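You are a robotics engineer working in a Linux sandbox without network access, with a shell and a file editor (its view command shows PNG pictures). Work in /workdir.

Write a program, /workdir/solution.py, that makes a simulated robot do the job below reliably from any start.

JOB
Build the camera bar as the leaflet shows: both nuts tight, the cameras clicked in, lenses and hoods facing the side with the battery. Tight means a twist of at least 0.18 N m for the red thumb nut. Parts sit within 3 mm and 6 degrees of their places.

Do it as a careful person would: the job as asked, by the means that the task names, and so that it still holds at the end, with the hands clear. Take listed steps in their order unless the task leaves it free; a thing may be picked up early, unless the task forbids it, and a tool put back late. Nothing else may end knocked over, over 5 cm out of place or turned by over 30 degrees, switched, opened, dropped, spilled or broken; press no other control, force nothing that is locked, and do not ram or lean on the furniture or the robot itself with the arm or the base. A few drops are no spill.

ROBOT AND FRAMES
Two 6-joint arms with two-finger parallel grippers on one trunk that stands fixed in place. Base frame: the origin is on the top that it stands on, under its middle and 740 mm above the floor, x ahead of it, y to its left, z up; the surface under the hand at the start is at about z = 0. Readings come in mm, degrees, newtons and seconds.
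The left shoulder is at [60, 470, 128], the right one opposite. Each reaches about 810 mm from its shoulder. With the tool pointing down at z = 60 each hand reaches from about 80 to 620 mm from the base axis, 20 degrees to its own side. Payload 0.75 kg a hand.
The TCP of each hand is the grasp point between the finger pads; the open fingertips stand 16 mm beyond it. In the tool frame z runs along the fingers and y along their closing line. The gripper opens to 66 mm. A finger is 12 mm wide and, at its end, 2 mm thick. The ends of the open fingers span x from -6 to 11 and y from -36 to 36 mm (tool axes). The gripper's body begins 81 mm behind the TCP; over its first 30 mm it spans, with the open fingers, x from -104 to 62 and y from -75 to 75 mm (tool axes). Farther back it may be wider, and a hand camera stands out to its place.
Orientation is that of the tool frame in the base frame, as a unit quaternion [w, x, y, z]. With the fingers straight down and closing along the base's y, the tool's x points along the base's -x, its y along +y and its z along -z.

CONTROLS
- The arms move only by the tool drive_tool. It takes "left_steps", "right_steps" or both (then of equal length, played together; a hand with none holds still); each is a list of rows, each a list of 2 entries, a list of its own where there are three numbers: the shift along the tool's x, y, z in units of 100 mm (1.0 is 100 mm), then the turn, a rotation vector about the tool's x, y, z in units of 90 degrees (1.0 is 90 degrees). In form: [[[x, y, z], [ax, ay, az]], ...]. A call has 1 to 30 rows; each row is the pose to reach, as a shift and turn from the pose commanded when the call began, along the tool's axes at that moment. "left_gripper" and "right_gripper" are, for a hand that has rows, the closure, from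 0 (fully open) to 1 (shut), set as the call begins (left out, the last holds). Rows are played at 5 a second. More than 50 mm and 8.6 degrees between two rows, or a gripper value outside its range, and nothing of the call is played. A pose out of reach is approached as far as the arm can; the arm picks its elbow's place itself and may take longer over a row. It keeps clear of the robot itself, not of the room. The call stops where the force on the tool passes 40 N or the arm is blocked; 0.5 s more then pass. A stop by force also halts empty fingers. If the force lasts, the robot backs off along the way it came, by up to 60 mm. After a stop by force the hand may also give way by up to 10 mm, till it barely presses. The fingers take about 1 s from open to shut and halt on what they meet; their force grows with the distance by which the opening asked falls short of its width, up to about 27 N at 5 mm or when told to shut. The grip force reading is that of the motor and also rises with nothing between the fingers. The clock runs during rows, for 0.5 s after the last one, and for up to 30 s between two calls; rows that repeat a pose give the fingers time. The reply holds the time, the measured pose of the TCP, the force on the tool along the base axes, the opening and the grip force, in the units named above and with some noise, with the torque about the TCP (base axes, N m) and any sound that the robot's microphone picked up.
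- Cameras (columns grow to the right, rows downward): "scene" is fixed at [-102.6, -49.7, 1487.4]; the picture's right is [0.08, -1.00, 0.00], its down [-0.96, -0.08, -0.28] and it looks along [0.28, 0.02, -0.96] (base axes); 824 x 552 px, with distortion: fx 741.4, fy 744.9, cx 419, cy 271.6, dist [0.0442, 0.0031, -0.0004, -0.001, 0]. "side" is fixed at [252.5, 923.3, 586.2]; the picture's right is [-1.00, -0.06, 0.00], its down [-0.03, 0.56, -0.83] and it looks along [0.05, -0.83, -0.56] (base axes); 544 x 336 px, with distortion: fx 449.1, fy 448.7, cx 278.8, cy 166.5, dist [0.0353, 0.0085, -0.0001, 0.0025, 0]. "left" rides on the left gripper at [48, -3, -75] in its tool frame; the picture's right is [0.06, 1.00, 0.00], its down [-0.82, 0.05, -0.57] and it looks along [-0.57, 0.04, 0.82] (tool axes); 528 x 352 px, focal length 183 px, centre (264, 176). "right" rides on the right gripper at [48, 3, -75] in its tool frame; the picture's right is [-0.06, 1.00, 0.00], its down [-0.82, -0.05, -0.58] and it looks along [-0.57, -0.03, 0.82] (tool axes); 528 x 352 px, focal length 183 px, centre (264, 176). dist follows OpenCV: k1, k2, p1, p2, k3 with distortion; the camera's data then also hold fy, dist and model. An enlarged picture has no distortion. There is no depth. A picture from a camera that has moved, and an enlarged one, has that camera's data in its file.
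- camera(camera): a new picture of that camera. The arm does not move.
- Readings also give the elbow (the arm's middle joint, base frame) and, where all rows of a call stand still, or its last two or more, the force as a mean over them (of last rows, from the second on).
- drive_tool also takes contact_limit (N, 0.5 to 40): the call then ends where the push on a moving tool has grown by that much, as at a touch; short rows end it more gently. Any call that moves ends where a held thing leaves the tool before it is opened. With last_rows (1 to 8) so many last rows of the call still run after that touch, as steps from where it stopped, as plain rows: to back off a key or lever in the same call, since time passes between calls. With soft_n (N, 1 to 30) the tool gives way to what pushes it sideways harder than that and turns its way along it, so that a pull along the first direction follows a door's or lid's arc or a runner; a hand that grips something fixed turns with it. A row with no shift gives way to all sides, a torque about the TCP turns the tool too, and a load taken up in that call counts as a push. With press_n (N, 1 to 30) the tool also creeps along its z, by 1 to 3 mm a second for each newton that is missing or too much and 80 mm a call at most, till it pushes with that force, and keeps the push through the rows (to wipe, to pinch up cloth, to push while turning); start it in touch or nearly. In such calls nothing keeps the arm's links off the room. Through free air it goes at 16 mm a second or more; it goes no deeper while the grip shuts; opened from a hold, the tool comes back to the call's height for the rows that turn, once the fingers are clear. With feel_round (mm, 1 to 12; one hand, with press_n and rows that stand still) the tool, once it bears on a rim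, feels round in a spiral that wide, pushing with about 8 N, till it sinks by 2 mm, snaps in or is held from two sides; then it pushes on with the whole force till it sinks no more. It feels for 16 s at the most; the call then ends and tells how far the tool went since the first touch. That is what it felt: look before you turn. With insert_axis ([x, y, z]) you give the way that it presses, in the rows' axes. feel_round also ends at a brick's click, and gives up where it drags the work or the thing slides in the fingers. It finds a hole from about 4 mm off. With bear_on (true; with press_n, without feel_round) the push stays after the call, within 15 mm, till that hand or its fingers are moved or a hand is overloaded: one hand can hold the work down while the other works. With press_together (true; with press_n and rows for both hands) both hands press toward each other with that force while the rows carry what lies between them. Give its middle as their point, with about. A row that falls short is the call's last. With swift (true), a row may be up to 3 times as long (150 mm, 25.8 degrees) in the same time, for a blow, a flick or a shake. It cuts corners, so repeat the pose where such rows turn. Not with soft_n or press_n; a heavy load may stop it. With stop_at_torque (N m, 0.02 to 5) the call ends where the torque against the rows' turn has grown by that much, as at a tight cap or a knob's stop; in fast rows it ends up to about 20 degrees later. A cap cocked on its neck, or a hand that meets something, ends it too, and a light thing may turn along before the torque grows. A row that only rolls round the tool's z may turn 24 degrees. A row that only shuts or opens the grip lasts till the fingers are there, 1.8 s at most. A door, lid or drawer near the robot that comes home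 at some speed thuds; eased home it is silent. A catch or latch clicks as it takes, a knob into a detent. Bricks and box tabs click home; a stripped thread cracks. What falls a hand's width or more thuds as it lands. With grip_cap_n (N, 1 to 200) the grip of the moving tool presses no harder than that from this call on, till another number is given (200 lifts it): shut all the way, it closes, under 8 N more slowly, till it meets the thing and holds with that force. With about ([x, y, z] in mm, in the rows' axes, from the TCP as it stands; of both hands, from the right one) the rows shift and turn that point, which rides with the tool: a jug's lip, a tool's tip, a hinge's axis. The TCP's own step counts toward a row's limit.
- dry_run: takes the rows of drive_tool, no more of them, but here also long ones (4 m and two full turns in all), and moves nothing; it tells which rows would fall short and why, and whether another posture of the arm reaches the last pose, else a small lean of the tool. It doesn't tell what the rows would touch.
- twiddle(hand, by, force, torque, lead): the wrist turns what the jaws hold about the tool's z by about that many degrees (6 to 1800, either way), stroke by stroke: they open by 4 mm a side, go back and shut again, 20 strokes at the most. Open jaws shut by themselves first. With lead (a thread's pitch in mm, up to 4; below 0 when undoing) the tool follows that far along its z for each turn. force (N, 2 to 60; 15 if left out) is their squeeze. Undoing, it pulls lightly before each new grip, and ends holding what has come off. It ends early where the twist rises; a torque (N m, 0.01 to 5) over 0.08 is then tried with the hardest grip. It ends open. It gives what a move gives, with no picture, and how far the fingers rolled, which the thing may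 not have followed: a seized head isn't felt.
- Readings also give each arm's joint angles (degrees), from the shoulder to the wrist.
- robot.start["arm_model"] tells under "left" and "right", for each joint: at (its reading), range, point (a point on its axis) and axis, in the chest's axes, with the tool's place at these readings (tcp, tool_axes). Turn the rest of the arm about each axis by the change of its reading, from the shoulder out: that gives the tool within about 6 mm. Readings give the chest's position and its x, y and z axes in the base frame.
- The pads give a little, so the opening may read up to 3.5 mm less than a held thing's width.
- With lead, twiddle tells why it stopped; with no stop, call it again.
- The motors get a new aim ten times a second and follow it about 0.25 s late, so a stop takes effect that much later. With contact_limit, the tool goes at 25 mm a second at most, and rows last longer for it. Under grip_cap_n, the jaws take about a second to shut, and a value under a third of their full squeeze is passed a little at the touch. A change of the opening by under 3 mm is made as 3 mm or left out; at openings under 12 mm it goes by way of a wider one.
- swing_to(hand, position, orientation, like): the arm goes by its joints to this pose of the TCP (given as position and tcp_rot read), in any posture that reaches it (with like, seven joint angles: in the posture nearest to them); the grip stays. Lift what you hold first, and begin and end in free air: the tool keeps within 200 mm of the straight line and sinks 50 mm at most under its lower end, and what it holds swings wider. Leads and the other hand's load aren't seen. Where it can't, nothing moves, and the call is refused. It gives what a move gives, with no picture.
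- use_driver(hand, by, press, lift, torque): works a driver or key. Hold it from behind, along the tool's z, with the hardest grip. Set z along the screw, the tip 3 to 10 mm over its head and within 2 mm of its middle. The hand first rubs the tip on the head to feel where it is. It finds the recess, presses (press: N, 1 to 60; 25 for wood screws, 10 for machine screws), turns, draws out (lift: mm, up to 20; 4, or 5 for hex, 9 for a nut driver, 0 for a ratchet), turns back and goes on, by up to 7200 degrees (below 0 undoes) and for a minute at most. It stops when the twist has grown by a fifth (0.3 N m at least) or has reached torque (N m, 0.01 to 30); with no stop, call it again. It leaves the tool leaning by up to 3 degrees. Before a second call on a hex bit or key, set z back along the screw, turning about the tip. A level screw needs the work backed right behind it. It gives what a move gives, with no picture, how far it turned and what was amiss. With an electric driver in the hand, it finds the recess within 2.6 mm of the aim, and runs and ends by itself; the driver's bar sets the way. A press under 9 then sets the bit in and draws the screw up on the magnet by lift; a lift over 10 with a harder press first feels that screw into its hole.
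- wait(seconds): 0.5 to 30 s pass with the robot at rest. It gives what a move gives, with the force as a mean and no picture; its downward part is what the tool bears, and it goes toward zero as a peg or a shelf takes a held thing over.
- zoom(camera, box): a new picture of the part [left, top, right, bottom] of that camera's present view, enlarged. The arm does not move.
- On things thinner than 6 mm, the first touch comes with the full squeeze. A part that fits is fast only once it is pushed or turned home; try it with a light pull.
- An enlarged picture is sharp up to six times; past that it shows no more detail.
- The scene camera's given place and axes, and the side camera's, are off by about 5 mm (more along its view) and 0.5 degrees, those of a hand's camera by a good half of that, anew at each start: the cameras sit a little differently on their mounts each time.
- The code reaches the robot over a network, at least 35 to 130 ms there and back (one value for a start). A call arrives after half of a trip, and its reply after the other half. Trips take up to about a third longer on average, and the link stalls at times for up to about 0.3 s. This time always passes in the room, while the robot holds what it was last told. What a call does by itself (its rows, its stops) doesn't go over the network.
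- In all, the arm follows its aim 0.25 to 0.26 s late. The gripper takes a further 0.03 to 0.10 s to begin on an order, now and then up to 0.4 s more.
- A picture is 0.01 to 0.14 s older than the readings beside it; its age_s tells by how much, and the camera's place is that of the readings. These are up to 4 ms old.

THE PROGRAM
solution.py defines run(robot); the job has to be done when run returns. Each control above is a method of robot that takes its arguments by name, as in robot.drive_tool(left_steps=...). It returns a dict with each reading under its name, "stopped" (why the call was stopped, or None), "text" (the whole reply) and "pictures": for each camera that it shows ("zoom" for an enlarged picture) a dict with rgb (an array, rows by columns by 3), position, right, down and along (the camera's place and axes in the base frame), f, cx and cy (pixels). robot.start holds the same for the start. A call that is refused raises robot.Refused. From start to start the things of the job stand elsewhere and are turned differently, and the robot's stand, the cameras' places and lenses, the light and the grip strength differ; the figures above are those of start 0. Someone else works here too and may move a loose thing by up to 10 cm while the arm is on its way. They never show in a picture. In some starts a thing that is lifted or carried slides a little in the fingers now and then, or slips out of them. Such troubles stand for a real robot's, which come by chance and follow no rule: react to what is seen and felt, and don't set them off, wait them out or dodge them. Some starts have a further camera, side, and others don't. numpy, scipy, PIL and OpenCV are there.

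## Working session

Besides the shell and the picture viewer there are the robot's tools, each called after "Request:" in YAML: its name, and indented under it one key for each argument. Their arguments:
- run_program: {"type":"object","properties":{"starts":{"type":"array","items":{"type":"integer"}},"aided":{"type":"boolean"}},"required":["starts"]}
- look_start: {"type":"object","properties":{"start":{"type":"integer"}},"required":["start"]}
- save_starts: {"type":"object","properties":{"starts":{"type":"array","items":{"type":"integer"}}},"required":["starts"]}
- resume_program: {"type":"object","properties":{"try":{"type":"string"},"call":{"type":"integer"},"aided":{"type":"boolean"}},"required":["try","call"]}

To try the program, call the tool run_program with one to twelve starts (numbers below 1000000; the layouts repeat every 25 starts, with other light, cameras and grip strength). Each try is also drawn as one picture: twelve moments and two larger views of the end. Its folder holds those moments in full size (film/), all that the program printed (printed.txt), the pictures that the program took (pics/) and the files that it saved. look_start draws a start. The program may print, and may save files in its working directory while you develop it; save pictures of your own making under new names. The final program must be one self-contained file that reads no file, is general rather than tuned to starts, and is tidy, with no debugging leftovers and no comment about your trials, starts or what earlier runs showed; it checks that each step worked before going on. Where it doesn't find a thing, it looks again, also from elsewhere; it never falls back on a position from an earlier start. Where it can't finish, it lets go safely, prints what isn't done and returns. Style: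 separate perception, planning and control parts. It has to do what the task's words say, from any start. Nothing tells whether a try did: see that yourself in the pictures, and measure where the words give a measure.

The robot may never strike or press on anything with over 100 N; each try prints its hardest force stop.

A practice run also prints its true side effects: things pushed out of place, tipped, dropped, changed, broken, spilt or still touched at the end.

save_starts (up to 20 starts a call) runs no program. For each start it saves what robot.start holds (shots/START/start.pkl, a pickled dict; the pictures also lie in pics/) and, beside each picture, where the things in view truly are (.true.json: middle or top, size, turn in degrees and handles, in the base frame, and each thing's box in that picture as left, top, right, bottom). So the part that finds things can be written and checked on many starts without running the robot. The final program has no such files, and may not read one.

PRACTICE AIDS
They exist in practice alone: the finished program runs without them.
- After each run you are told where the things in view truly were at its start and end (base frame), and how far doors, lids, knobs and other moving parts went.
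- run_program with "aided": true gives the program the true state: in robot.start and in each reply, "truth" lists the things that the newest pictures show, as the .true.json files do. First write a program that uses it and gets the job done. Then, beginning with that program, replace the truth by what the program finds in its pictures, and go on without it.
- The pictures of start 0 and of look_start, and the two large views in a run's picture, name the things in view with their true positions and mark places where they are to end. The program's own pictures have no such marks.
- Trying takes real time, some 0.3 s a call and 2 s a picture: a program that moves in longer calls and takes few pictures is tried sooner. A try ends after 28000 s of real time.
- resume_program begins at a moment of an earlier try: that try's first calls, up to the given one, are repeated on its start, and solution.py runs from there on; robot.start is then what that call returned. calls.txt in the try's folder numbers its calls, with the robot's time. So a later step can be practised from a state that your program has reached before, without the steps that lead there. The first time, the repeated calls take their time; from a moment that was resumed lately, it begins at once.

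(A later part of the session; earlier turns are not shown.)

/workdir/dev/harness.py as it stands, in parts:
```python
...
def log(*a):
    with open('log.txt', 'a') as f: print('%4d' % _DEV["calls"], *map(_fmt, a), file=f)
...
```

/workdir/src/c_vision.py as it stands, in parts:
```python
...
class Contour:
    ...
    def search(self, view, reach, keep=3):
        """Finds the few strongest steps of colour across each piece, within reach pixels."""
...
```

View /workdir/pics/v.png

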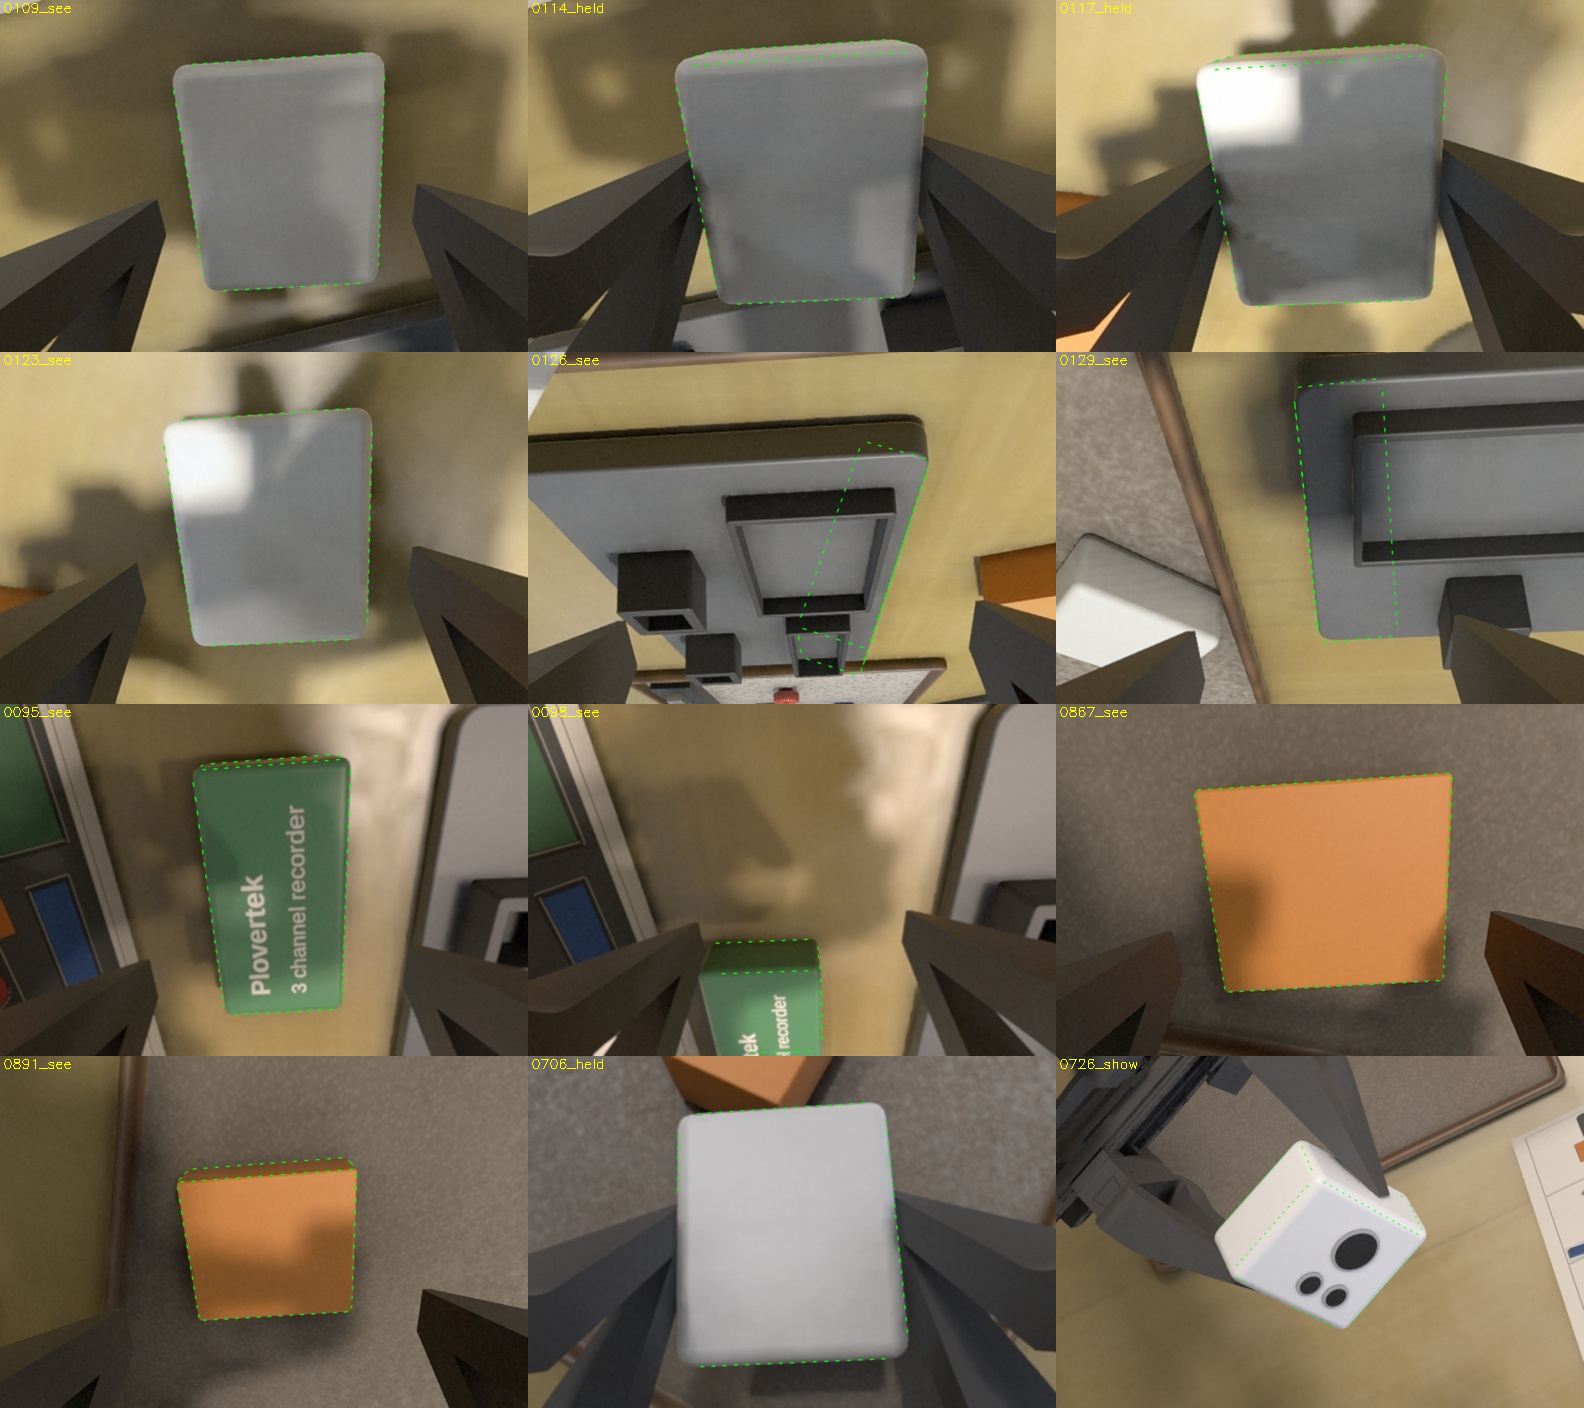

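```bash
cd /workdir; export OMP_NUM_THREADS=1; cat src/e_survey.py; grep -A3 "^ *70[78] " runs/039_start35/replies.txt | cut -c1-700 | head; ls runs/039_start35/state | sort -n | awk -F. '$1>640 && $1<760' | tr '\n' ' '; grep "^ 724" runs/039_start35/log.txt | cut -c1-120
```

```text
# ======================================================================================
# PERCEPTION: finding things anywhere on the table
# ======================================================================================

def joined(tiles):
    """One picture from enlarged pictures of a camera that has not moved."""
    focal = tiles[0]["f"]
    corners = np.array([(np.array([(0, 0), tile["rgb"].shape[1::-1]]) - (tile["cx"], tile["cy"])) * focal / tile["f"]
                        for tile in tiles])
    low = corners[:, 0].min(axis=0)
    size = tuple(np.ceil(corners[:, 1].max(axis=0) - low).astype(int))
    total = np.zeros(size[::-1] + (4,), np.float32)
    for tile, corner in zip(tiles, corners[:, 0]):
        scale = focal / tile["f"]
        ramp = np.minimum.outer(*(np.minimum(np.arange(n), np.arange(n)[::-1]) for n in tile["rgb"].shape[:2]))
        layers = (np.dstack([tile["rgb"], np.ones(ramp.shape)]) * ramp[..., None]).astype(np.float32)
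        total += cv2.warpAffine(layers, np.column_stack([np.eye(2) * scale, corner - low + (scale - 1) / 2]), size)
    return dict(tiles[0], rgb=total[..., :3] / np.maximum(total[..., 3:], 1e-6), cx=-low[0], cy=-low[1])


def table_grid(step, z=0.0):
    """Points all over the table's top, or over it."""
    x, y = np.meshgrid(np.arange(-30, 730, step), np.arange(-660, 660, step), indexing="ij")
    return np.dstack([x, y, np.full(x.shape, z)])


class Plan:
    """What a view shows on one level, as if seen from straight above."""

    def __init__(self, view, step, z):
        self.points = table_grid(step, z)
        self.pixels, depth = view.project(self.points)
        self.known = view.inside(self.pixels) & (depth > 0)
        self.image = view.sample(self.pixels, cv2.GaussianBlur(view.image, (0, 0), 0.3 * step))


class Survey:
    """Finds things in one view by their outlines and colours; the wooden top tells what is grey in its light.

    With effort 0 it expects them to lie as usual, with 1 in any way and also on the foot, with 2 askew as well.
    level_at tells what a thing would lie on at a point, and doubt_at what to take off a kind's mark there.
    """

    WOOD, DAYLIGHT = np.array([0.15, -0.44, 0.0]), np.array([-0.6, 0.8])
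    ABOVE = View({"rgb": np.zeros((400, 400, 3)), "f": 1e4, "cx": 200, "cy": 200,
                  "right": X, "down": -Y, "along": -Z, "position": (0, 0, 1e4)})

    def __init__(self, view, level_at, doubt_at, effort=0):
        self.view, self.level_at, self.doubt_at, self.effort = copy.copy(view), level_at, doubt_at, effort
        self.plain, self.free, self.taken, self.marks = view, view.unblocked(2).astype(np.float32), [], {}
        plan = Plan(view, 10.0, 0.0)
        top = tints(plan.image[plan.known])
        top = top[top[:, 2] > 3.0]
        if len(top) < 50:
            raise Mishap("the table is not in view")
        self.grey = np.median(top[top[:, 1] < np.percentile(top[:, 1], 35)], axis=0) - self.WOOD

    def take(self, kind, pose):
        """Leaves what this thing covers out of further searches."""
        if any(other is kind and at is pose for other, at in self.taken):
            return
        self.taken.append((kind, pose))
        if kind is not TRAY:
            self.view.blockers = self.view.blockers + [(kind.shape, pose)]
        if kind is not TRAY and not (kind is FOOT and self.effort):
            self.free[self.view.silhouette(kind.shape, pose, 2)] = 0

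    def likeness(self, image, kind):
        """How well each pixel has a kind's hue, and its lightness."""
        red, blue, spread, _ = COLOURS[kind.colour]
        tint = tints(image) - self.grey
        off = tint[..., :2] - (red, blue)
        if red == 0:
            off -= np.clip(off @ self.DAYLIGHT, 0, 0.2)[..., None] * self.DAYLIGHT
        hue = np.exp(-0.5 * (off ** 2).sum(axis=-1) / spread ** 2)
        return hue.astype(np.float32), tint[..., 2].astype(np.float32)

    def candidates(self, kind, rest, count):
        """The poses at which the top of a kind that lies in some way suits the view best."""
        lying = kind.rests[rest]
        size = np.abs(lying[:3, :3]) @ kind.size
        outline = Contour(self.ABOVE, kind.shape, lying, spacing=np.clip(size[:2].max() / 10, 4, 14))
        points = apply(lying, outline.points)
        step, height = 2.0 if size.max() < 150 else 3.5, np.median(points[:, 2])
        plan = Plan(self.view, step, height + 2)
        layers = np.pad(EdgeMap(plan.image, 1).layers[:, 1:-1, 1:-1], ((0, 0), (70, 70), (70, 70)))
        hue, light = self.likeness(plan.image, kind)
        colour = 0.8 * hue + np.float32({"white": 0.25, "metal": 0.25, "dark": -0.1}.get(kind.colour, 0)) * light
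        rows, columns = hue.shape
        offsets = np.indices((2 * int(np.hypot(*size[:2]) / 2 / step) + 9,) * 2).transpose(1, 2, 0)
        offsets = (offsets - offsets.mean()) * step
        best, best_yaw = np.full(hue.shape, -1.0), np.zeros(hue.shape)
        period = 360 if kind is FOOT else 90 if abs(size[0] - size[1]) < 1 else 180
        for yaw in np.arange(0, period, np.clip(600 / size[:2].max(), 3, 15)):
            spin = turn(2, yaw)[:2, :2]
            normals = (outline.normal * (1, -1)) @ spin.T
            directions = np.round(np.arctan2(normals[:, 0], normals[:, 1]) * 8 / np.pi).astype(int) % 8
            total = np.zeros(hue.shape, np.float32)
            for (row, column), layer, weight in zip((points[:, :2] @ spin.T / step).round().astype(int) + 70,
                                                    directions, outline.weight / outline.weight.sum()):
                total += np.float32(weight) * layers[layer, row:row + rows, column:column + columns]
            outside = (np.abs(offsets @ spin) - size[:2] / 2).max(axis=-1)
            within, ring = outside < -1, (outside > 1) & (outside < 4 * step)
            kernel = (within / within.sum() - ring / ring.sum()).astype(np.float32)
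            total += cv2.filter2D(colour, -1, kernel)
            best_yaw[total > best] = yaw
            best = np.maximum(best, total)
        best = np.where(plan.known, (best + 0.3 * cv2.blur(hue, (9, 9))) * self.view.sample(plan.pixels, self.free), 0)
        found = []
        while len(found) < count and best.max() > 0.35:
            row, column = np.unravel_index(best.argmax(), best.shape)
            level = self.level_at(plan.points[row, column]) if kind in PARTS else 0.0
            x, y, _ = self.view.on_level(plan.pixels[row, column], level + height)
            found.append(kind.resting(rest, x, y, level, best_yaw[row, column]))
            cv2.circle(best, (int(column), int(row)), int(0.6 * size[:2].min() / step) + 5, 0.0, -1)
        return found

    def examine(self, kind, pose):
        """A mark for a kind near a pose (None if that place is hidden), and the pose that earns it."""
        scale = np.linalg.norm(kind.size)
        view = self.view.around(apply(pose, kind.middle), 0.6 * scale + 30, 0.45 + scale / 400)
        if self.effort < 2:
            fit = Fit([view], kind.shape, pose, np.diag([6, 6, 0.2, 0.05, 0.05, 6]) ** 2, reaches=(7, 4, 2.5))
        else:
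            fit = Fit.anywhere(view, kind.shape, shift(z=5) @ pose, np.diag([7, 7, 4, 12, 12, 10]) ** 2, count=4)
        free = self.view.sample(self.view.project(view.on_level(np.indices(view.size).T, 0.0))[0], self.free) > 0.9
        body = Shape().block((-10, -10, 99), (10, 10, 100)) if kind is UPRIGHT and pose[2, 2] > 0.9 else kind.shape
        whole = view.silhouette(body, fit.pose, -1)
        ring = view.silhouette(body, fit.pose, 9) & ~view.silhouette(body, fit.pose, 2) & free
        if (whole & free).sum() <= 0.4 * whole.sum() or not ring.any():
            return None, pose
        hue, light = self.likeness(view.image, kind)
        stands_out = np.median(light[whole & free]) - np.median(light[ring]) - COLOURS[kind.colour][3]
        hue, hue_around = hue[whole & free].mean(), hue[ring].mean()
        mark = fit.score * min(hue / 0.45, 1) * np.clip(1 + 1.5 * stands_out, 0, 1) + 0.3 * (hue - hue_around)
        return mark + (0.2 if kind in (NUT, TRAY) else 0.12 if kind is UPRIGHT else 0.0), fit.pose

    def marked(self, kind, count, rests):
        """Marks and poses for a kind that lies in one of these ways, the best first."""
        marked = []
        for rest in rests:
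            for pose in self.candidates(kind, rest, count + 5):
                middle = apply(pose, kind.middle)
                turned = shift(*middle) @ turn(2, 180) @ shift(*-middle) @ pose
                marked += [self.examine(kind, guess) for guess in ([pose, turned] if kind in (FOOT, HOOD) else [pose])]
        marked = [(mark - self.doubt_at(kind, apply(pose, kind.middle)), pose) for mark, pose in marked if mark is not None]
        return sorted(marked, key=lambda entry: -entry[0])

    def has_room(self, kind, pose):
        rivals = [other.boxes.at(at) for other, at in self.taken if other in (PARTS if kind in PARTS else (FOOT, TRAY))]
        return all(kind.boxes.at(pose).clearance(boxes) > (-3 if self.effort < 2 else -6) for boxes in rivals)

    def find(self, wanted, least):
        """(kind, pose) pairs for up to so many things of each wanted kind that earn a least mark, the clearest first."""
        found = []
        for bar, kind in itertools.product((0.92, least), wanted):
            missing = wanted[kind] - sum(other is kind for other, _ in found)
            if missing > 0 and kind not in self.marks:
                self.marks[kind] = self.marked(kind, missing, list(kind.rests)[:None if self.effort else kind.usual])
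            for mark, pose in self.marks.get(kind, ()):
                if mark > bar and missing > 0 and self.has_room(kind, pose):
                    found.append((kind, pose))
                    log("  found", kind.name, round(mark, 2), apply(pose, kind.middle), pose[2, :3].round(1))  # DEV
                    self.take(kind, pose)
                    missing -= 1
        return found

    def right_edge(self):
        """How far to the right the wooden top reaches at least, up to the wall; zero if the view does not tell."""
        plan = Plan(self.view, 4.0, 0.0)
        seen = plan.known & (self.view.sample(plan.pixels, self.free) > 0.9)
        wood = seen & (np.linalg.norm((tints(plan.image) - self.grey - self.WOOD)[..., :2], axis=-1) < 0.17)
        first = wood.argmax(axis=1)
        edges = -plan.points[0, first, 1]
        edges = edges[wood.any(axis=1) & seen[np.arange(len(first)), np.maximum(first - 3, 0)] & (edges > 550)]
        return np.percentile(edges, 25) if len(edges) > 25 else 0.0

    def leaflet(self):
        """The pose of the leaflet, which leans back and faces the robot; if unsure, as near as it could stand."""
        view = self.view.around(np.array([560.0, 0, 100]), 520, 2.8)
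        fit = Fit.anywhere(view, LEAFLET.shape, shift(500), np.diag([50, 70, 4, 0.3, 0.5, 2]) ** 2, count=8)
        log("  leaflet", fit.score, fit.pose[:3, 3])  # DEV
        if fit.score < 0.55:
            return shift(460)
        self.take(LEAFLET, fit.pose)
        return fit.pose
707 drive_tool {} 
    time: 1419.7 | left_position: [385.2, 429.3, 804.9] | left_tcp_rot: [0.87, 0.017, 0.487, -0.074] | left_wrist_force: [-0.5, 0.0, 0.4] | left_ft_torque: [-0.02, -0.01, -0.01] | left_width: 37.1 | left_finger_force: 0.1 | left_joint angles: [7.3, -7.3, 0.0, 34.3, -0.6, 31.4, 3.0] | left_elbow: [81.1, 467.0, 432.9] | right_position: [416.2, -398.1, 36.4] | right_tcp_rot: [0.401, 0.376, 0.807, -0.216] | right_wrist_force: [-3.3, 3.5, 10.2] | right_ft_torque: [0.34, 0.23, 0.03] | right_width: 51.2 | right_finger_force: 26.0 | right_joint angles: [37.9, 18.2, 0.0, 125.3, -65.9, 62.6, 134.5] | right_elbow: [178.9, -377.9, 393.9] | right joints allow a turn about the tool's z of: [40.0, -310.0] 
708 drive_tool {} 
    time: 1421.5 | left_position: [385.2, 429.3, 804.9] | left_tcp_rot: [0.87, 0.017, 0.487, -0.074] | left_wrist_force: [0.6, 1.3, 1.4] | left_ft_torque: [-0.01, 0.02, -0.03] | left_width: 37.1 | left_finger_force: 0.1 | left_joint angles: [7.3, -7.3, 0.0, 34.3, -0.6, 31.4, 3.0] | left_elbow: [81.1, 467.0, 432.9] | right_position: [417.7, -393.8, 49.5] | right_tcp_rot: [0.483, 0.339, 0.759, -0.275] | right_wrist_force: [-3.0, -0.1, 12.6] | right_ft_torque: [1.06, 0.96, 0.4] | right_width: 51.1 | right_finger_force: 25.9 | right_joint angles: [42.1, 23.5, 0.0, 124.1, -72.8, 74.1, 140.8] | right_elbow: [188.9, -352.9, 379.0] | right joints allow a turn about the tool's z of: [30.0, -310.0] | 
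709 drive_tool {'grip_cap_n': 200.0, 'right_gripper': 1.0} 
    time: 1422.9 | left_position: [385.3, 429.3, 804.9] | left_tcp_rot: [0.87, 0.017, 0.487, -0.074] | left_wrist_force: [-0.1, 0.2, -0.5] | left_mean force: [0.05, 0.78, 0.15] | left_ft_torque: [0.0, 0.01, -0.01] | left_width: 37.1 | left_finger_force: 0.0 | left_joint angles: [7.3, -7.3, 0.0, 34.3, -0.6, 31.4, 3.0] | left_elbow: [81.1, 467.0, 432.9] | right_position: [418.0, -393.7, 49.4] | right_tcp_rot: [0.482, 0.339, 0.76, -0.273] | right_wrist_force: [-2.7, 1.0, 11.2] | right_mean force: [-2.28, 0.57, 12.37] | right_ft_torque: [1.09, 0.92, 0.08] | right_width: 51.1 | right_finger_force: 25.8 | right_joint angles: [42.1, 23.4, 0.0, 124.1, -72.8, 73.9, 140.8] | right_elbow: [188.9, -353.
663.pkl 685.pkl 724.pkl  724   review build 0.77 [0.73 -0.22 -0.01 0.03 -0.27 -0.04]
 724   review built cradle 0.83
 724   review hood 1.10
 724   review hood 1.00
 724   review hood 1.10
 724   review battery 1.02
 724   review recorder 1.01
 724 == checkpoint camera sim 1432 s, real 1700 s, cpu 123 s
 724   plan camera [407.98 -429.03 805.41] right cost 4.7 relay tilt -/45 end [150 -160 0] w 52
 724   travel right [18 -1 65 6 21 6] 2
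```

```bash
cd /workdir; python3 - <<'E'
import glob,re,numpy as np
for kind in('camera','battery'):
    v=[]
    for f in glob.glob('/workdir/runs/03[4-9]*/log.txt'):
        for l in open(f):
            m=re.search(r'spots %s \d \[(.*)\]'%kind,l)
            if m:
                x=np.median([float(t) for t in m.group(1).split()]); v.append(x)
                if 0.3<x<1.15: print(f.split('/')[3],l.strip())
    print(kind,np.histogram(v,[-9,0.1,0.2,0.3,0.4,0.5,0.6,0.7,0.8,0.9,1,1.2,1.5,2,3,9]))
E
```

```text
039_start2 867    spots camera 1 [0.11 0.92 0.46]
039_start2 925    spots camera 3 [0.06 0.39 0.36]
039_start2 928    spots camera 3 [0.08 0.31 0.33]
039_start2 934    spots camera 3 [0.17 0.61 0.61]
039_start2 980    spots camera 3 [0.54 0.44 0.17]
039_start2 987    spots camera 3 [0.53 0.43 0.18]
039_start2 993    spots camera 1 [0.1 0.54 0.57]
039_start2 993    spots camera 3 [0.6 0.46 0]
039_start2 999    spots camera 1 [0.09 0.43 0.63]
039_start2 999    spots camera 3 [0.44 0.68 0]
039_start33 91    spots camera 1 [0 0.56 0.56]
039_start33 97    spots camera 1 [0.65 0.75 0.73]
039_start33 107    spots camera 1 [0.7 0 0.74]
039_start33 107    spots camera 3 [0.72 0.37 0.52]
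039_start33 816    spots camera 3 [0.07 0.9 0.91]
039_start33 819    spots camera 3 [0.03 0.84 0.94]
039_start33 824    spots camera 3 [0 0.93 0.95]
039_start33 827    spots camera 1 [0.06 0.8 0.87]
039_start33 827    spots camera 3 [0.88 0.39 0]
039_start33 833    spots camera 1 [0.29 0.73 0.72]
039_start33 874    spots camera 2 [1.04 1.05 1.07]
039_start31 606    spots camera 0 [0.67 0.8 0.66]
039_start31 606    spots camera 2 [0 0.64]
039_start31 682    spots camera 0 [0.66 0.74 0.63]
039_start31 703    spots camera 1 [0.41 0 0.62]
039_start31 703    spots camera 3 [0.69 0.83 0.62]
039_start31 708    spots camera 1 [0.89 0 0.62]
039_start31 708    spots camera 3 [0.62 0.84 0.87]
034_start31 571    spots camera 0 [0.68 0.77 0.66]
034_start31 571    spots camera 2 [0 0.61]
034_start31 669    spots camera 0 [0.68 0.79 0.66]
034_start31 669    spots camera 2 [0 0.63]
034_start31 701    spots camera 1 [0.15 0.38 0.32]
034_start31 707    spots camera 1 [0.22 0.39 0.35]
038_start32 148    spots camera 3 [0 0.37 0.42]
038_start32 205    spots camera 3 [0.4 0.92 0.83]
038_start32 208    spots camera 1 [0.75 0 0.33]
038_start32 208    spots camera 3 [0.67 0.82 0.78]
034_start25 96    spots camera 1 [0.73 0.55 0.26]
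034_start25 102    spots camera 1 [0.71 0.8 0.73]
034_start25 880    spots camera 1 [0.56 0 0.43]
034_start25 880    spots camera 3 [0.52 0.24 0.61]
034_start25 883    spots camera 1 [0.9 0.71 0.77]
034_start25 883    spots camera 3 [0.76 0 0.9]
034_start25 890    spots camera 1 [0.72 0.87 0.71]
034_start25 890    spots camera 3 [0 0.87 0.71]
034_start25 942    spots camera 1 [0.94 0.97 0.94]
034_start25 942    spots camera 3 [0.95 0 0.89]
034_start25 945    spots camera 1 [0.72 0.73 0.69]
034_start25 945    spots camera 3 [0.68 0 0.7]
034_start25 952    spots camera 1 [0.31 0.32 0.44]
034_start11 134    spots camera 3 [0.2 0.41 0.33]
034_start11 140    spots camera 3 [0.07 0.32 0.41]
038_start26 157    spots camera 3 [0.37 0.78 0.49]
034_start9 104    spots camera 3 [0.27 0.48 0.43]
034_start9 107    spots camera 3 [0.23 0.69 0.57]
034_start9 113    spots camera 1 [0.77 0 0.35]
034_start9 117    spots camera 1 [0 0.99 1.02]
034_start9 117    spots camera 3 [0.83 0.78 0.33]
034_start9 123    spots camera 1 [0 0.78 0.7]
034_start9 123    spots camera 3 [0.51 0.62 0.08]
034_start9 135    spots camera 3 [0.39 0.97 0.02]
039_start9 102    spots camera 3 [0.26 0.48 0.43]
039_start9 105    spots camera 3 [0.31 0.5 0.49]
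039_start9 112    spots camera 1 [0.82 0 0.37]
039_start9 116    spots camera 1 [0 0.99 1.03]
039_start9 116    spots camera 3 [0.84 0.8 0.15]
039_start9 122    spots camera 1 [0 0.81 0.71]
039_start9 122    spots camera 3 [0.48 0.63 0.01]
039_start9 135    spots camera 3 [0.4 0.99 0.02]
039_start9 933    spots camera 3 [0.45 0.31 0.05]
039_start9 936    spots camera 3 [0.34 0.64 0.23]
039_start9 942    spots camera 1 [0.72 0 0.96]
039_start9 942    spots camera 3 [0.88 0.6 0.76]
039_start9 954    spots camera 1 [0.04 0.76 1.06]
038_start27 336    spots camera 3 [0.92 0.91 0.4]
038_start27 339    spots camera 1 [0.41 0 0.63]
038_start27 339    spots camera 3 [0.67 0.71 0.63]
038_start27 345    spots camera 1 [0.83 0 0.98]
038_start27 345    spots camera 3 [0.9 0.44 0.81]
039_start8 117    spots camera 1 [0.48 0 0.5]
039_start8 117    spots camera 3 [0.47 0.48 0.5]
034_start8 120    spots camera 3 [0.28 1.16 1.14]
034_start8 123    spots camera 3 [0.39 1.13 1.11]
034_start8 140    spots camera 2 [0.65 0.31 0.3]
038_start28 118    spots camera 1 [0.06 0.53 0.68]
038_start28 121    spots camera 1 [0.14 0.55 0.67]
038_start28 121    spots camera 3 [0.7 0.49 0]
038_start28 358    spots camera 1 [0.6 0.43 0]
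038_start28 358    spots camera 3 [0.28 0.64 0.62]
038_start28 361    spots camera 3 [0.45 0.41 0.33]
038_start28 367    spots camera 3 [0.63 0.35 0.22]
039_start35 113    spots camera 3 [0.25 0.36 0.34]
039_start35 629    spots camera 3 [0.01 0.53 0.55]
039_start35 632    spots camera 3 [0.03 0.52 0.55]
039_start35 638    spots camera 3 [0.06 0.78 0.74]
039_start35 640    spots camera 0 [1.1 1.11 1.13]
039_start35 643    spots camera 3 [0.01 0.7 0.56]
039_start35 649    spots camera 3 [0 0.46 0.57]
039_start35 699    spots camera 2 [0.96 0.92 0.92]
039_start35 701    spots camera 2 [0.96 0.92 0.94]
039_start35 703    spots camera 2 [0.93 0.89 0.9]
039_start35 730    spots camera 3 [0.02 0.33 0.33]
039_start4 98    spots camera 3 [0.17 0.85 0.68]
039_start4 101    spots camera 1 [0.76 0.58 0]
039_start4 101    spots camera 3 [0.42 0.96 0.74]
039_start4 108    spots camera 1 [0.92 0 0.32]
039_start4 108    spots camera 3 [0.72 0.59 0.65]
039_start4 112    spots camera 1 [0.93 0.93 0.91]
039_start4 112    spots camera 3 [0 0.92 0.88]
039_start4 118    spots camera 1 [0.51 0 0.45]
039_start4 118    spots camera 3 [0.44 0.31 0.46]
039_start37 1010    spots camera 0 [1.08 1.17 1.03]
039_start37 1030    spots camera 1 [0.42 0.11 0.44]
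039_start37 1030    spots camera 3 [0.44 0 0.46]
039_start37 1033    spots camera 1 [0.47 0 0.56]
039_start37 1033    spots camera 3 [0.21 0.42 0.41]
039_start37 1038    spots camera 1 [0.48 0.94 0.79]
039_start37 1038    spots camera 3 [0 0.77 0.57]
039_start37 1043    spots camera 1 [0.09 0.64 0.62]
039_start37 1043    spots camera 3 [0.52 0.59 0]
039_start37 1049    spots camera 1 [0.53 0.58 0.55]
039_start37 1082    spots camera 0 [0.86 0.72 0.3]
039_start37 1120    spots camera 1 [0.38 0.35 0.03]
034_start4 98    spots camera 3 [0.3 0.89 0.77]
034_start4 101    spots camera 1 [0.78 0.43 0]
034_start4 101    spots camera 3 [0.28 0.96 0.82]
034_start4 108    spots camera 1 [0.82 0 0.36]
034_start4 108    spots camera 3 [0.67 0.43 0.54]
034_start4 112    spots camera 1 [0.95 0.92 0.89]
034_start4 112    spots camera 3 [0 0.95 0.93]
034_start4 118    spots camera 1 [0.47 0 0.4]
034_start4 118    spots camera 3 [0.39 0.23 0.41]
034_start12 118    spots camera 1 [0.11 0.33 0.38]
034_start12 118    spots camera 3 [0.41 0.41 0]
034_start12 715    spots camera 1 [0.41 0 0.49]
034_start12 715    spots camera 3 [0.46 0.46 0.43]
034_start12 718    spots camera 1 [0.34 0 0.37]
034_start12 718    spots camera 3 [0.18 0.32 0.33]
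034_start12 725    spots camera 1 [0.31 0.65 0.52]
034_start12 725    spots camera 3 [0 0.57 0.42]
034_start12 728    spots camera 2 [0.8 1.02 0.84]
034_start12 730    spots camera 2 [1.09 1.08 0.93]
034_start12 733    spots camera 1 [0.1 0.49 0.56]
034_start12 733    spots camera 3 [0.48 0.45 0]
034_start12 739    spots camera 1 [0.25 0.38 0.41]
034_start1 617    spots camera 0 [1.13 1.19 1.05]
034_start1 617    spots camera 2 [0 1.01]
034_start1 655    spots camera 3 [0.16 0.35 0.36]
034_start1 697    spots camera 3 [0.43 0.68 0.46]
034_start1 743    spots camera 1 [0.74 0 0.44]
034_start1 743    spots camera 3 [0.47 0.74 0.77]
034_start1 749    spots camera 1 [0.69 0.59 0.17]
034_start1 755    spots camera 1 [0.45 0.32 0.23]
034_start10 481    spots camera 3 [0.01 0.61 0.69]
034_start10 484    spots camera 3 [0.03 0.7 0.75]
034_start10 489    spots camera 3 [0.06 1.04 1.03]
034_start10 543    spots camera 3 [0.04 0.42 0.57]
034_start10 596    spots camera 0 [0.91 0.96 0.85]
034_start10 596    spots camera 2 [0 0.84]
034_start10 627    spots camera 3 [0.12 0.75 0.71]
034_start10 633    spots camera 1 [0.66 0.35 0]
034_start10 633    spots camera 3 [0.16 0.73 0.67]
034_start10 652    spots camera 1 [0.64 0.38 0]
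034_start10 652    spots camera 3 [0.21 0.72 0.66]
034_start10 658    spots camera 1 [0.68 0.31 0]
034_start10 658    spots camera 3 [0.14 0.74 0.71]
034_start10 689    spots camera 1 [0.66 0.31 0]
034_start10 689    spots camera 3 [0.12 0.73 0.69]
034_start10 707    spots camera 1 [0.67 0.36 0]
034_start10 707    spots camera 3 [0.2 0.72 0.68]
034_start10 710    spots camera 3 [0.39 0.98 0.99]
034_start10 716    spots camera 1 [1.07 0 0.71]
034_start10 716    spots camera 3 [1.18 1.06 1.02]
034_start10 728    spots camera 3 [0.63 0.87 0.5]
034_start10 762    spots camera 0 [0.99 1.34 0.87]
034_start10 762    spots camera 2 [0 0.86]
039_start25 96    spots camera 1 [0.74 0.57 0.27]
039_start25 103    spots camera 1 [0.77 0.81 0.76]
039_start25 106    spots camera 3 [0.39 0.63 0.6]
039_start25 114    spots camera 3 [0.4 0.6 0.05]
039_start25 644    spots camera 1 [0.76 0 0.58]
039_start25 644    spots camera 3 [0.68 0.58 0.8]
039_start25 647    spots camera 1 [0.94 0.8 0.87]
039_start25 647    spots camera 3 [0.91 0 1]
039_start25 652    spots camera 1 [0.44 0.48 0.37]
039_start25 701    spots camera 1 [0.91 0.94 0.85]
039_start25 701    spots camera 3 [0.91 0 0.9]
039_start25 704    spots camera 1 [0.87 0.9 0.84]
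039_start25 704    spots camera 3 [0.73 0 0.82]
039_start25 710    spots camera 1 [0.32 0.33 0.39]
038_start30 87    spots camera 3 [1.42 0.93 0.95]
038_start30 136    spots camera 1 [0 1.08]
camera (array([619, 109,  53,  42,  42,  23,  21,  28,  13,  19,  12,   8,  17,
        35,   0]), array([-9. ,  0.1,  0.2,  0.3,  0.4,  0.5,  0.6,  0.7,  0.8,  0.9,  1. ,
        1.2,  1.5,  2. ,  3. ,  9. ]))
038_start27 91    spots battery 1 [1.05 0.99 1.02]
battery (array([5, 0, 2, 0, 0, 0, 0, 0, 0, 0, 1, 2, 1, 6, 6]), array([-9. ,  0.1,  0.2,  0.3,  0.4,  0.5,  0.6,  0.7,  0.8,  0.9,  1. ,
        1.2,  1.5,  2. ,  3. ,  9. ]))
```

```bash
cd /workdir; export OMP_NUM_THREADS=1; cat src/h_vantage.py; sed -n 1,40p src/a_geometry.py; python3 - <<'E'
exec(open('dev/ed.py').read())
import inspect; print(open('dev/ed.py').read())
E
```

```text
# ======================================================================================
# PLANNING: where to look from
# ======================================================================================

def vantages(router, mount, point, distances, clear, slant=55):
    """Joint angles with which the hand's camera sees a point over its fingers, with so many mm of room."""
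    random, count = np.random.default_rng(0), 1500
    angles = random.uniform((0, 180 - slant, 0), (360, 180, 360), (count, 3))
    sights = frame(Rotation.from_euler("ZYZ", angles, degrees=True).as_matrix(), point)
    sights[:, :3, 3] -= sights[:, :3, 2] * random.uniform(*distances, (count, 1))
    joints = router.kinematics.solve(sights @ turn(0, -17) @ inverse(mount))
    joints = joints[router.kinematics.room(joints) > 8]
    return joints[router.clearance(joints, clear + 1) > clear]


def showings(router, thing, grasp, view):
    """Joint angles with which a held thing turns the side with its spots to a fixed camera, high over the table."""
    kinematics = router.kinematics
    joints = np.random.default_rng(0).uniform((-90, -40, 26, -100, 12, -160), (90, 25, 90, 100, 80, 160), (40000, 6))
    joints = joints[kinematics.room(joints) > 3]
    poses = kinematics.forward(joints) @ inverse(grasp.pose)
    middles, normals = poses[:, :3, 3], poses[:, :3, :3] @ thing.kind.spots[0, 1]
    facing = (unit(view.pose[:3, 3] - middles) * normals).sum(axis=1)
    good = (facing > 0.7) & (middles[:, 0] > 160) & (middles[:, 2] < 860) & view.inside(view.project(middles)[0], 70)
    joints, poses = joints[good], poses[good]
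    free = router.clearance(joints) > 29
    joints, poses = joints[free][:150], poses[free][:150]
    hand = gripper_boxes(grasp.width)
    bare = [not kinematics.body(q, hand).shape().hides(view.pose[:3, 3], apply(pose, thing.kind.spots.sum(axis=1))).any()
            for q, pose in zip(joints, poses)]
    return joints[np.array(bare, bool)]


def nut_stroke(router, place):
    """Joint angles along the longest clockwise roll of the hand round a nut's place, with the least lean that will do."""
    kinematics, best = router.kinematics, np.zeros((0, 6))
    away = place[:2, 3] - kinematics.shoulder[:2, 3]
    facing = shift(*place[:3, 3]) @ turn(2, np.degrees(np.arctan2(away[1], away[0])))
    for lean in range(0, 21, 2):
        tool = facing @ shift(z=11.5 + lean / 12) @ turn(1, 180 - lean) @ shift(*-PINCH)
        joints = np.repeat(kinematics.solve(np.array([tool, tool @ shift(z=-30)]))[:, None], 33, axis=1)
        joints[..., 5] = np.linspace(-160, 160, 33)
        blocked = ((kinematics.room(joints) < 4) | (router.clearance(joints) < 0.5)).any(axis=0)
        ends = np.flatnonzero(np.r_[True, blocked, True])
        longest = np.diff(ends).argmax()
        best = max(best, joints[0, ends[longest]:ends[longest + 1] - 1], key=len)
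        if len(best) > 17:
            break
    return best


def unloading(router, held, spots):
    """The tool's pose that brings the boxes held in it down over one of some spots, as flat and as free as can be."""
    spins = np.array([turn(2, yaw) @ turn(1, 180 + lean) for yaw in range(0, 360, 45) for lean in range(-45, 46, 15)])
    lowest, own = ((spins[:, 2, :3] @ boxes.shape().points.T).min(axis=1) for boxes in (router.in_hand, held))
    tilts = np.degrees(np.arccos(np.abs(spins[:, 2, :3] @ held.poses[0, :3, :3]).max(axis=1).clip(0, 1)))
    tools = (spots[:, None] @ frame(spins[:, :3, :3], np.outer(2 - lowest, Z))).reshape(-1, 4, 4)
    costs = np.tile(own - lowest + tilts / 4, len(spots))
    joints = router.kinematics.solve(np.array([tools, shift(z=40) @ tools]))
    good = np.flatnonzero((router.kinematics.room(joints) > 10).all(axis=0))
    good = good[np.argsort(costs[good])[:1500]]
    above_floor = Router(router.kinematics, router.in_hand, router.obstacles.above(TRAY_FLOOR + 1))
    room = above_floor.clearance(joints[:, good]).min(axis=0)
    return tools[good[np.where(room > 8, costs[good] - room / 3, np.inf).argmin()]] if (room > 8).any() else None


class HoleSearch:
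    """Where an opening is likely to be, round where it was seen, given the spots at which a part did not go in."""

    def __init__(self):
        self.spots = np.array(list(itertools.product(np.linspace(-4, 4, 21), repeat=2)))
        self.odds = np.exp(-0.5 * (self.spots ** 2).sum(axis=1) / 1.3 ** 2)

    def nearness(self, spot):
        return np.exp(-(np.linalg.norm(self.spots - spot, axis=-1) / 1.3) ** 4)

    def likeliest(self):
        return self.spots[(self.nearness(self.spots[:, None]) @ self.odds).argmax()]

    def rule_out(self, spot):
        self.odds *= 1 - 0.9 * self.nearness(spot)
"""Builds the camera bar with two arms.

Lengths are in mm, angles in degrees unless a name says otherwise, poses are 4 x 4 matrices.
The file has five parts: geometry, perception, planning, control and the job itself.
"""
import contextlib
import copy
import itertools

import cv2
import numpy as np
from scipy.sparse.csgraph import dijkstra
from scipy.spatial import ConvexHull
from scipy.spatial.transform import Rotation

HANDS = ("left", "right")
X, Y, Z = np.eye(3)


class Failure(Exception):
    """A step that cannot be done."""


class Mishap(Exception):
    """Something that did not go as planned, and that a fresh look and another try may mend."""


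# ======================================================================================
# GEOMETRY: poses
# ======================================================================================

def unit(v):
    v = np.asarray(v, float)
    return v / np.maximum(np.linalg.norm(v, axis=-1, keepdims=True), 1e-12)


def shift(x=0.0, y=0.0, z=0.0):
    pose = np.eye(4)
    pose[:3, 3] = x, y, z
    return pose
def sub(p, old, new, n=1):
    p=p if '/' in p else 'src/'+p+'.py'
    s=open(p).read(); assert s.count(old)>=1, (p, old); open(p,'w').write(s.replace(old,new) if n==0 else s.replace(old,new,n))
def between(p, a, b, new):
    p=p if '/' in p else 'src/'+p+'.py'
    s=open(p).read(); i=s.index(a); j=s.index(b,i) if b else len(s); open(p,'w').write(s[:i]+new+s[j:])
```

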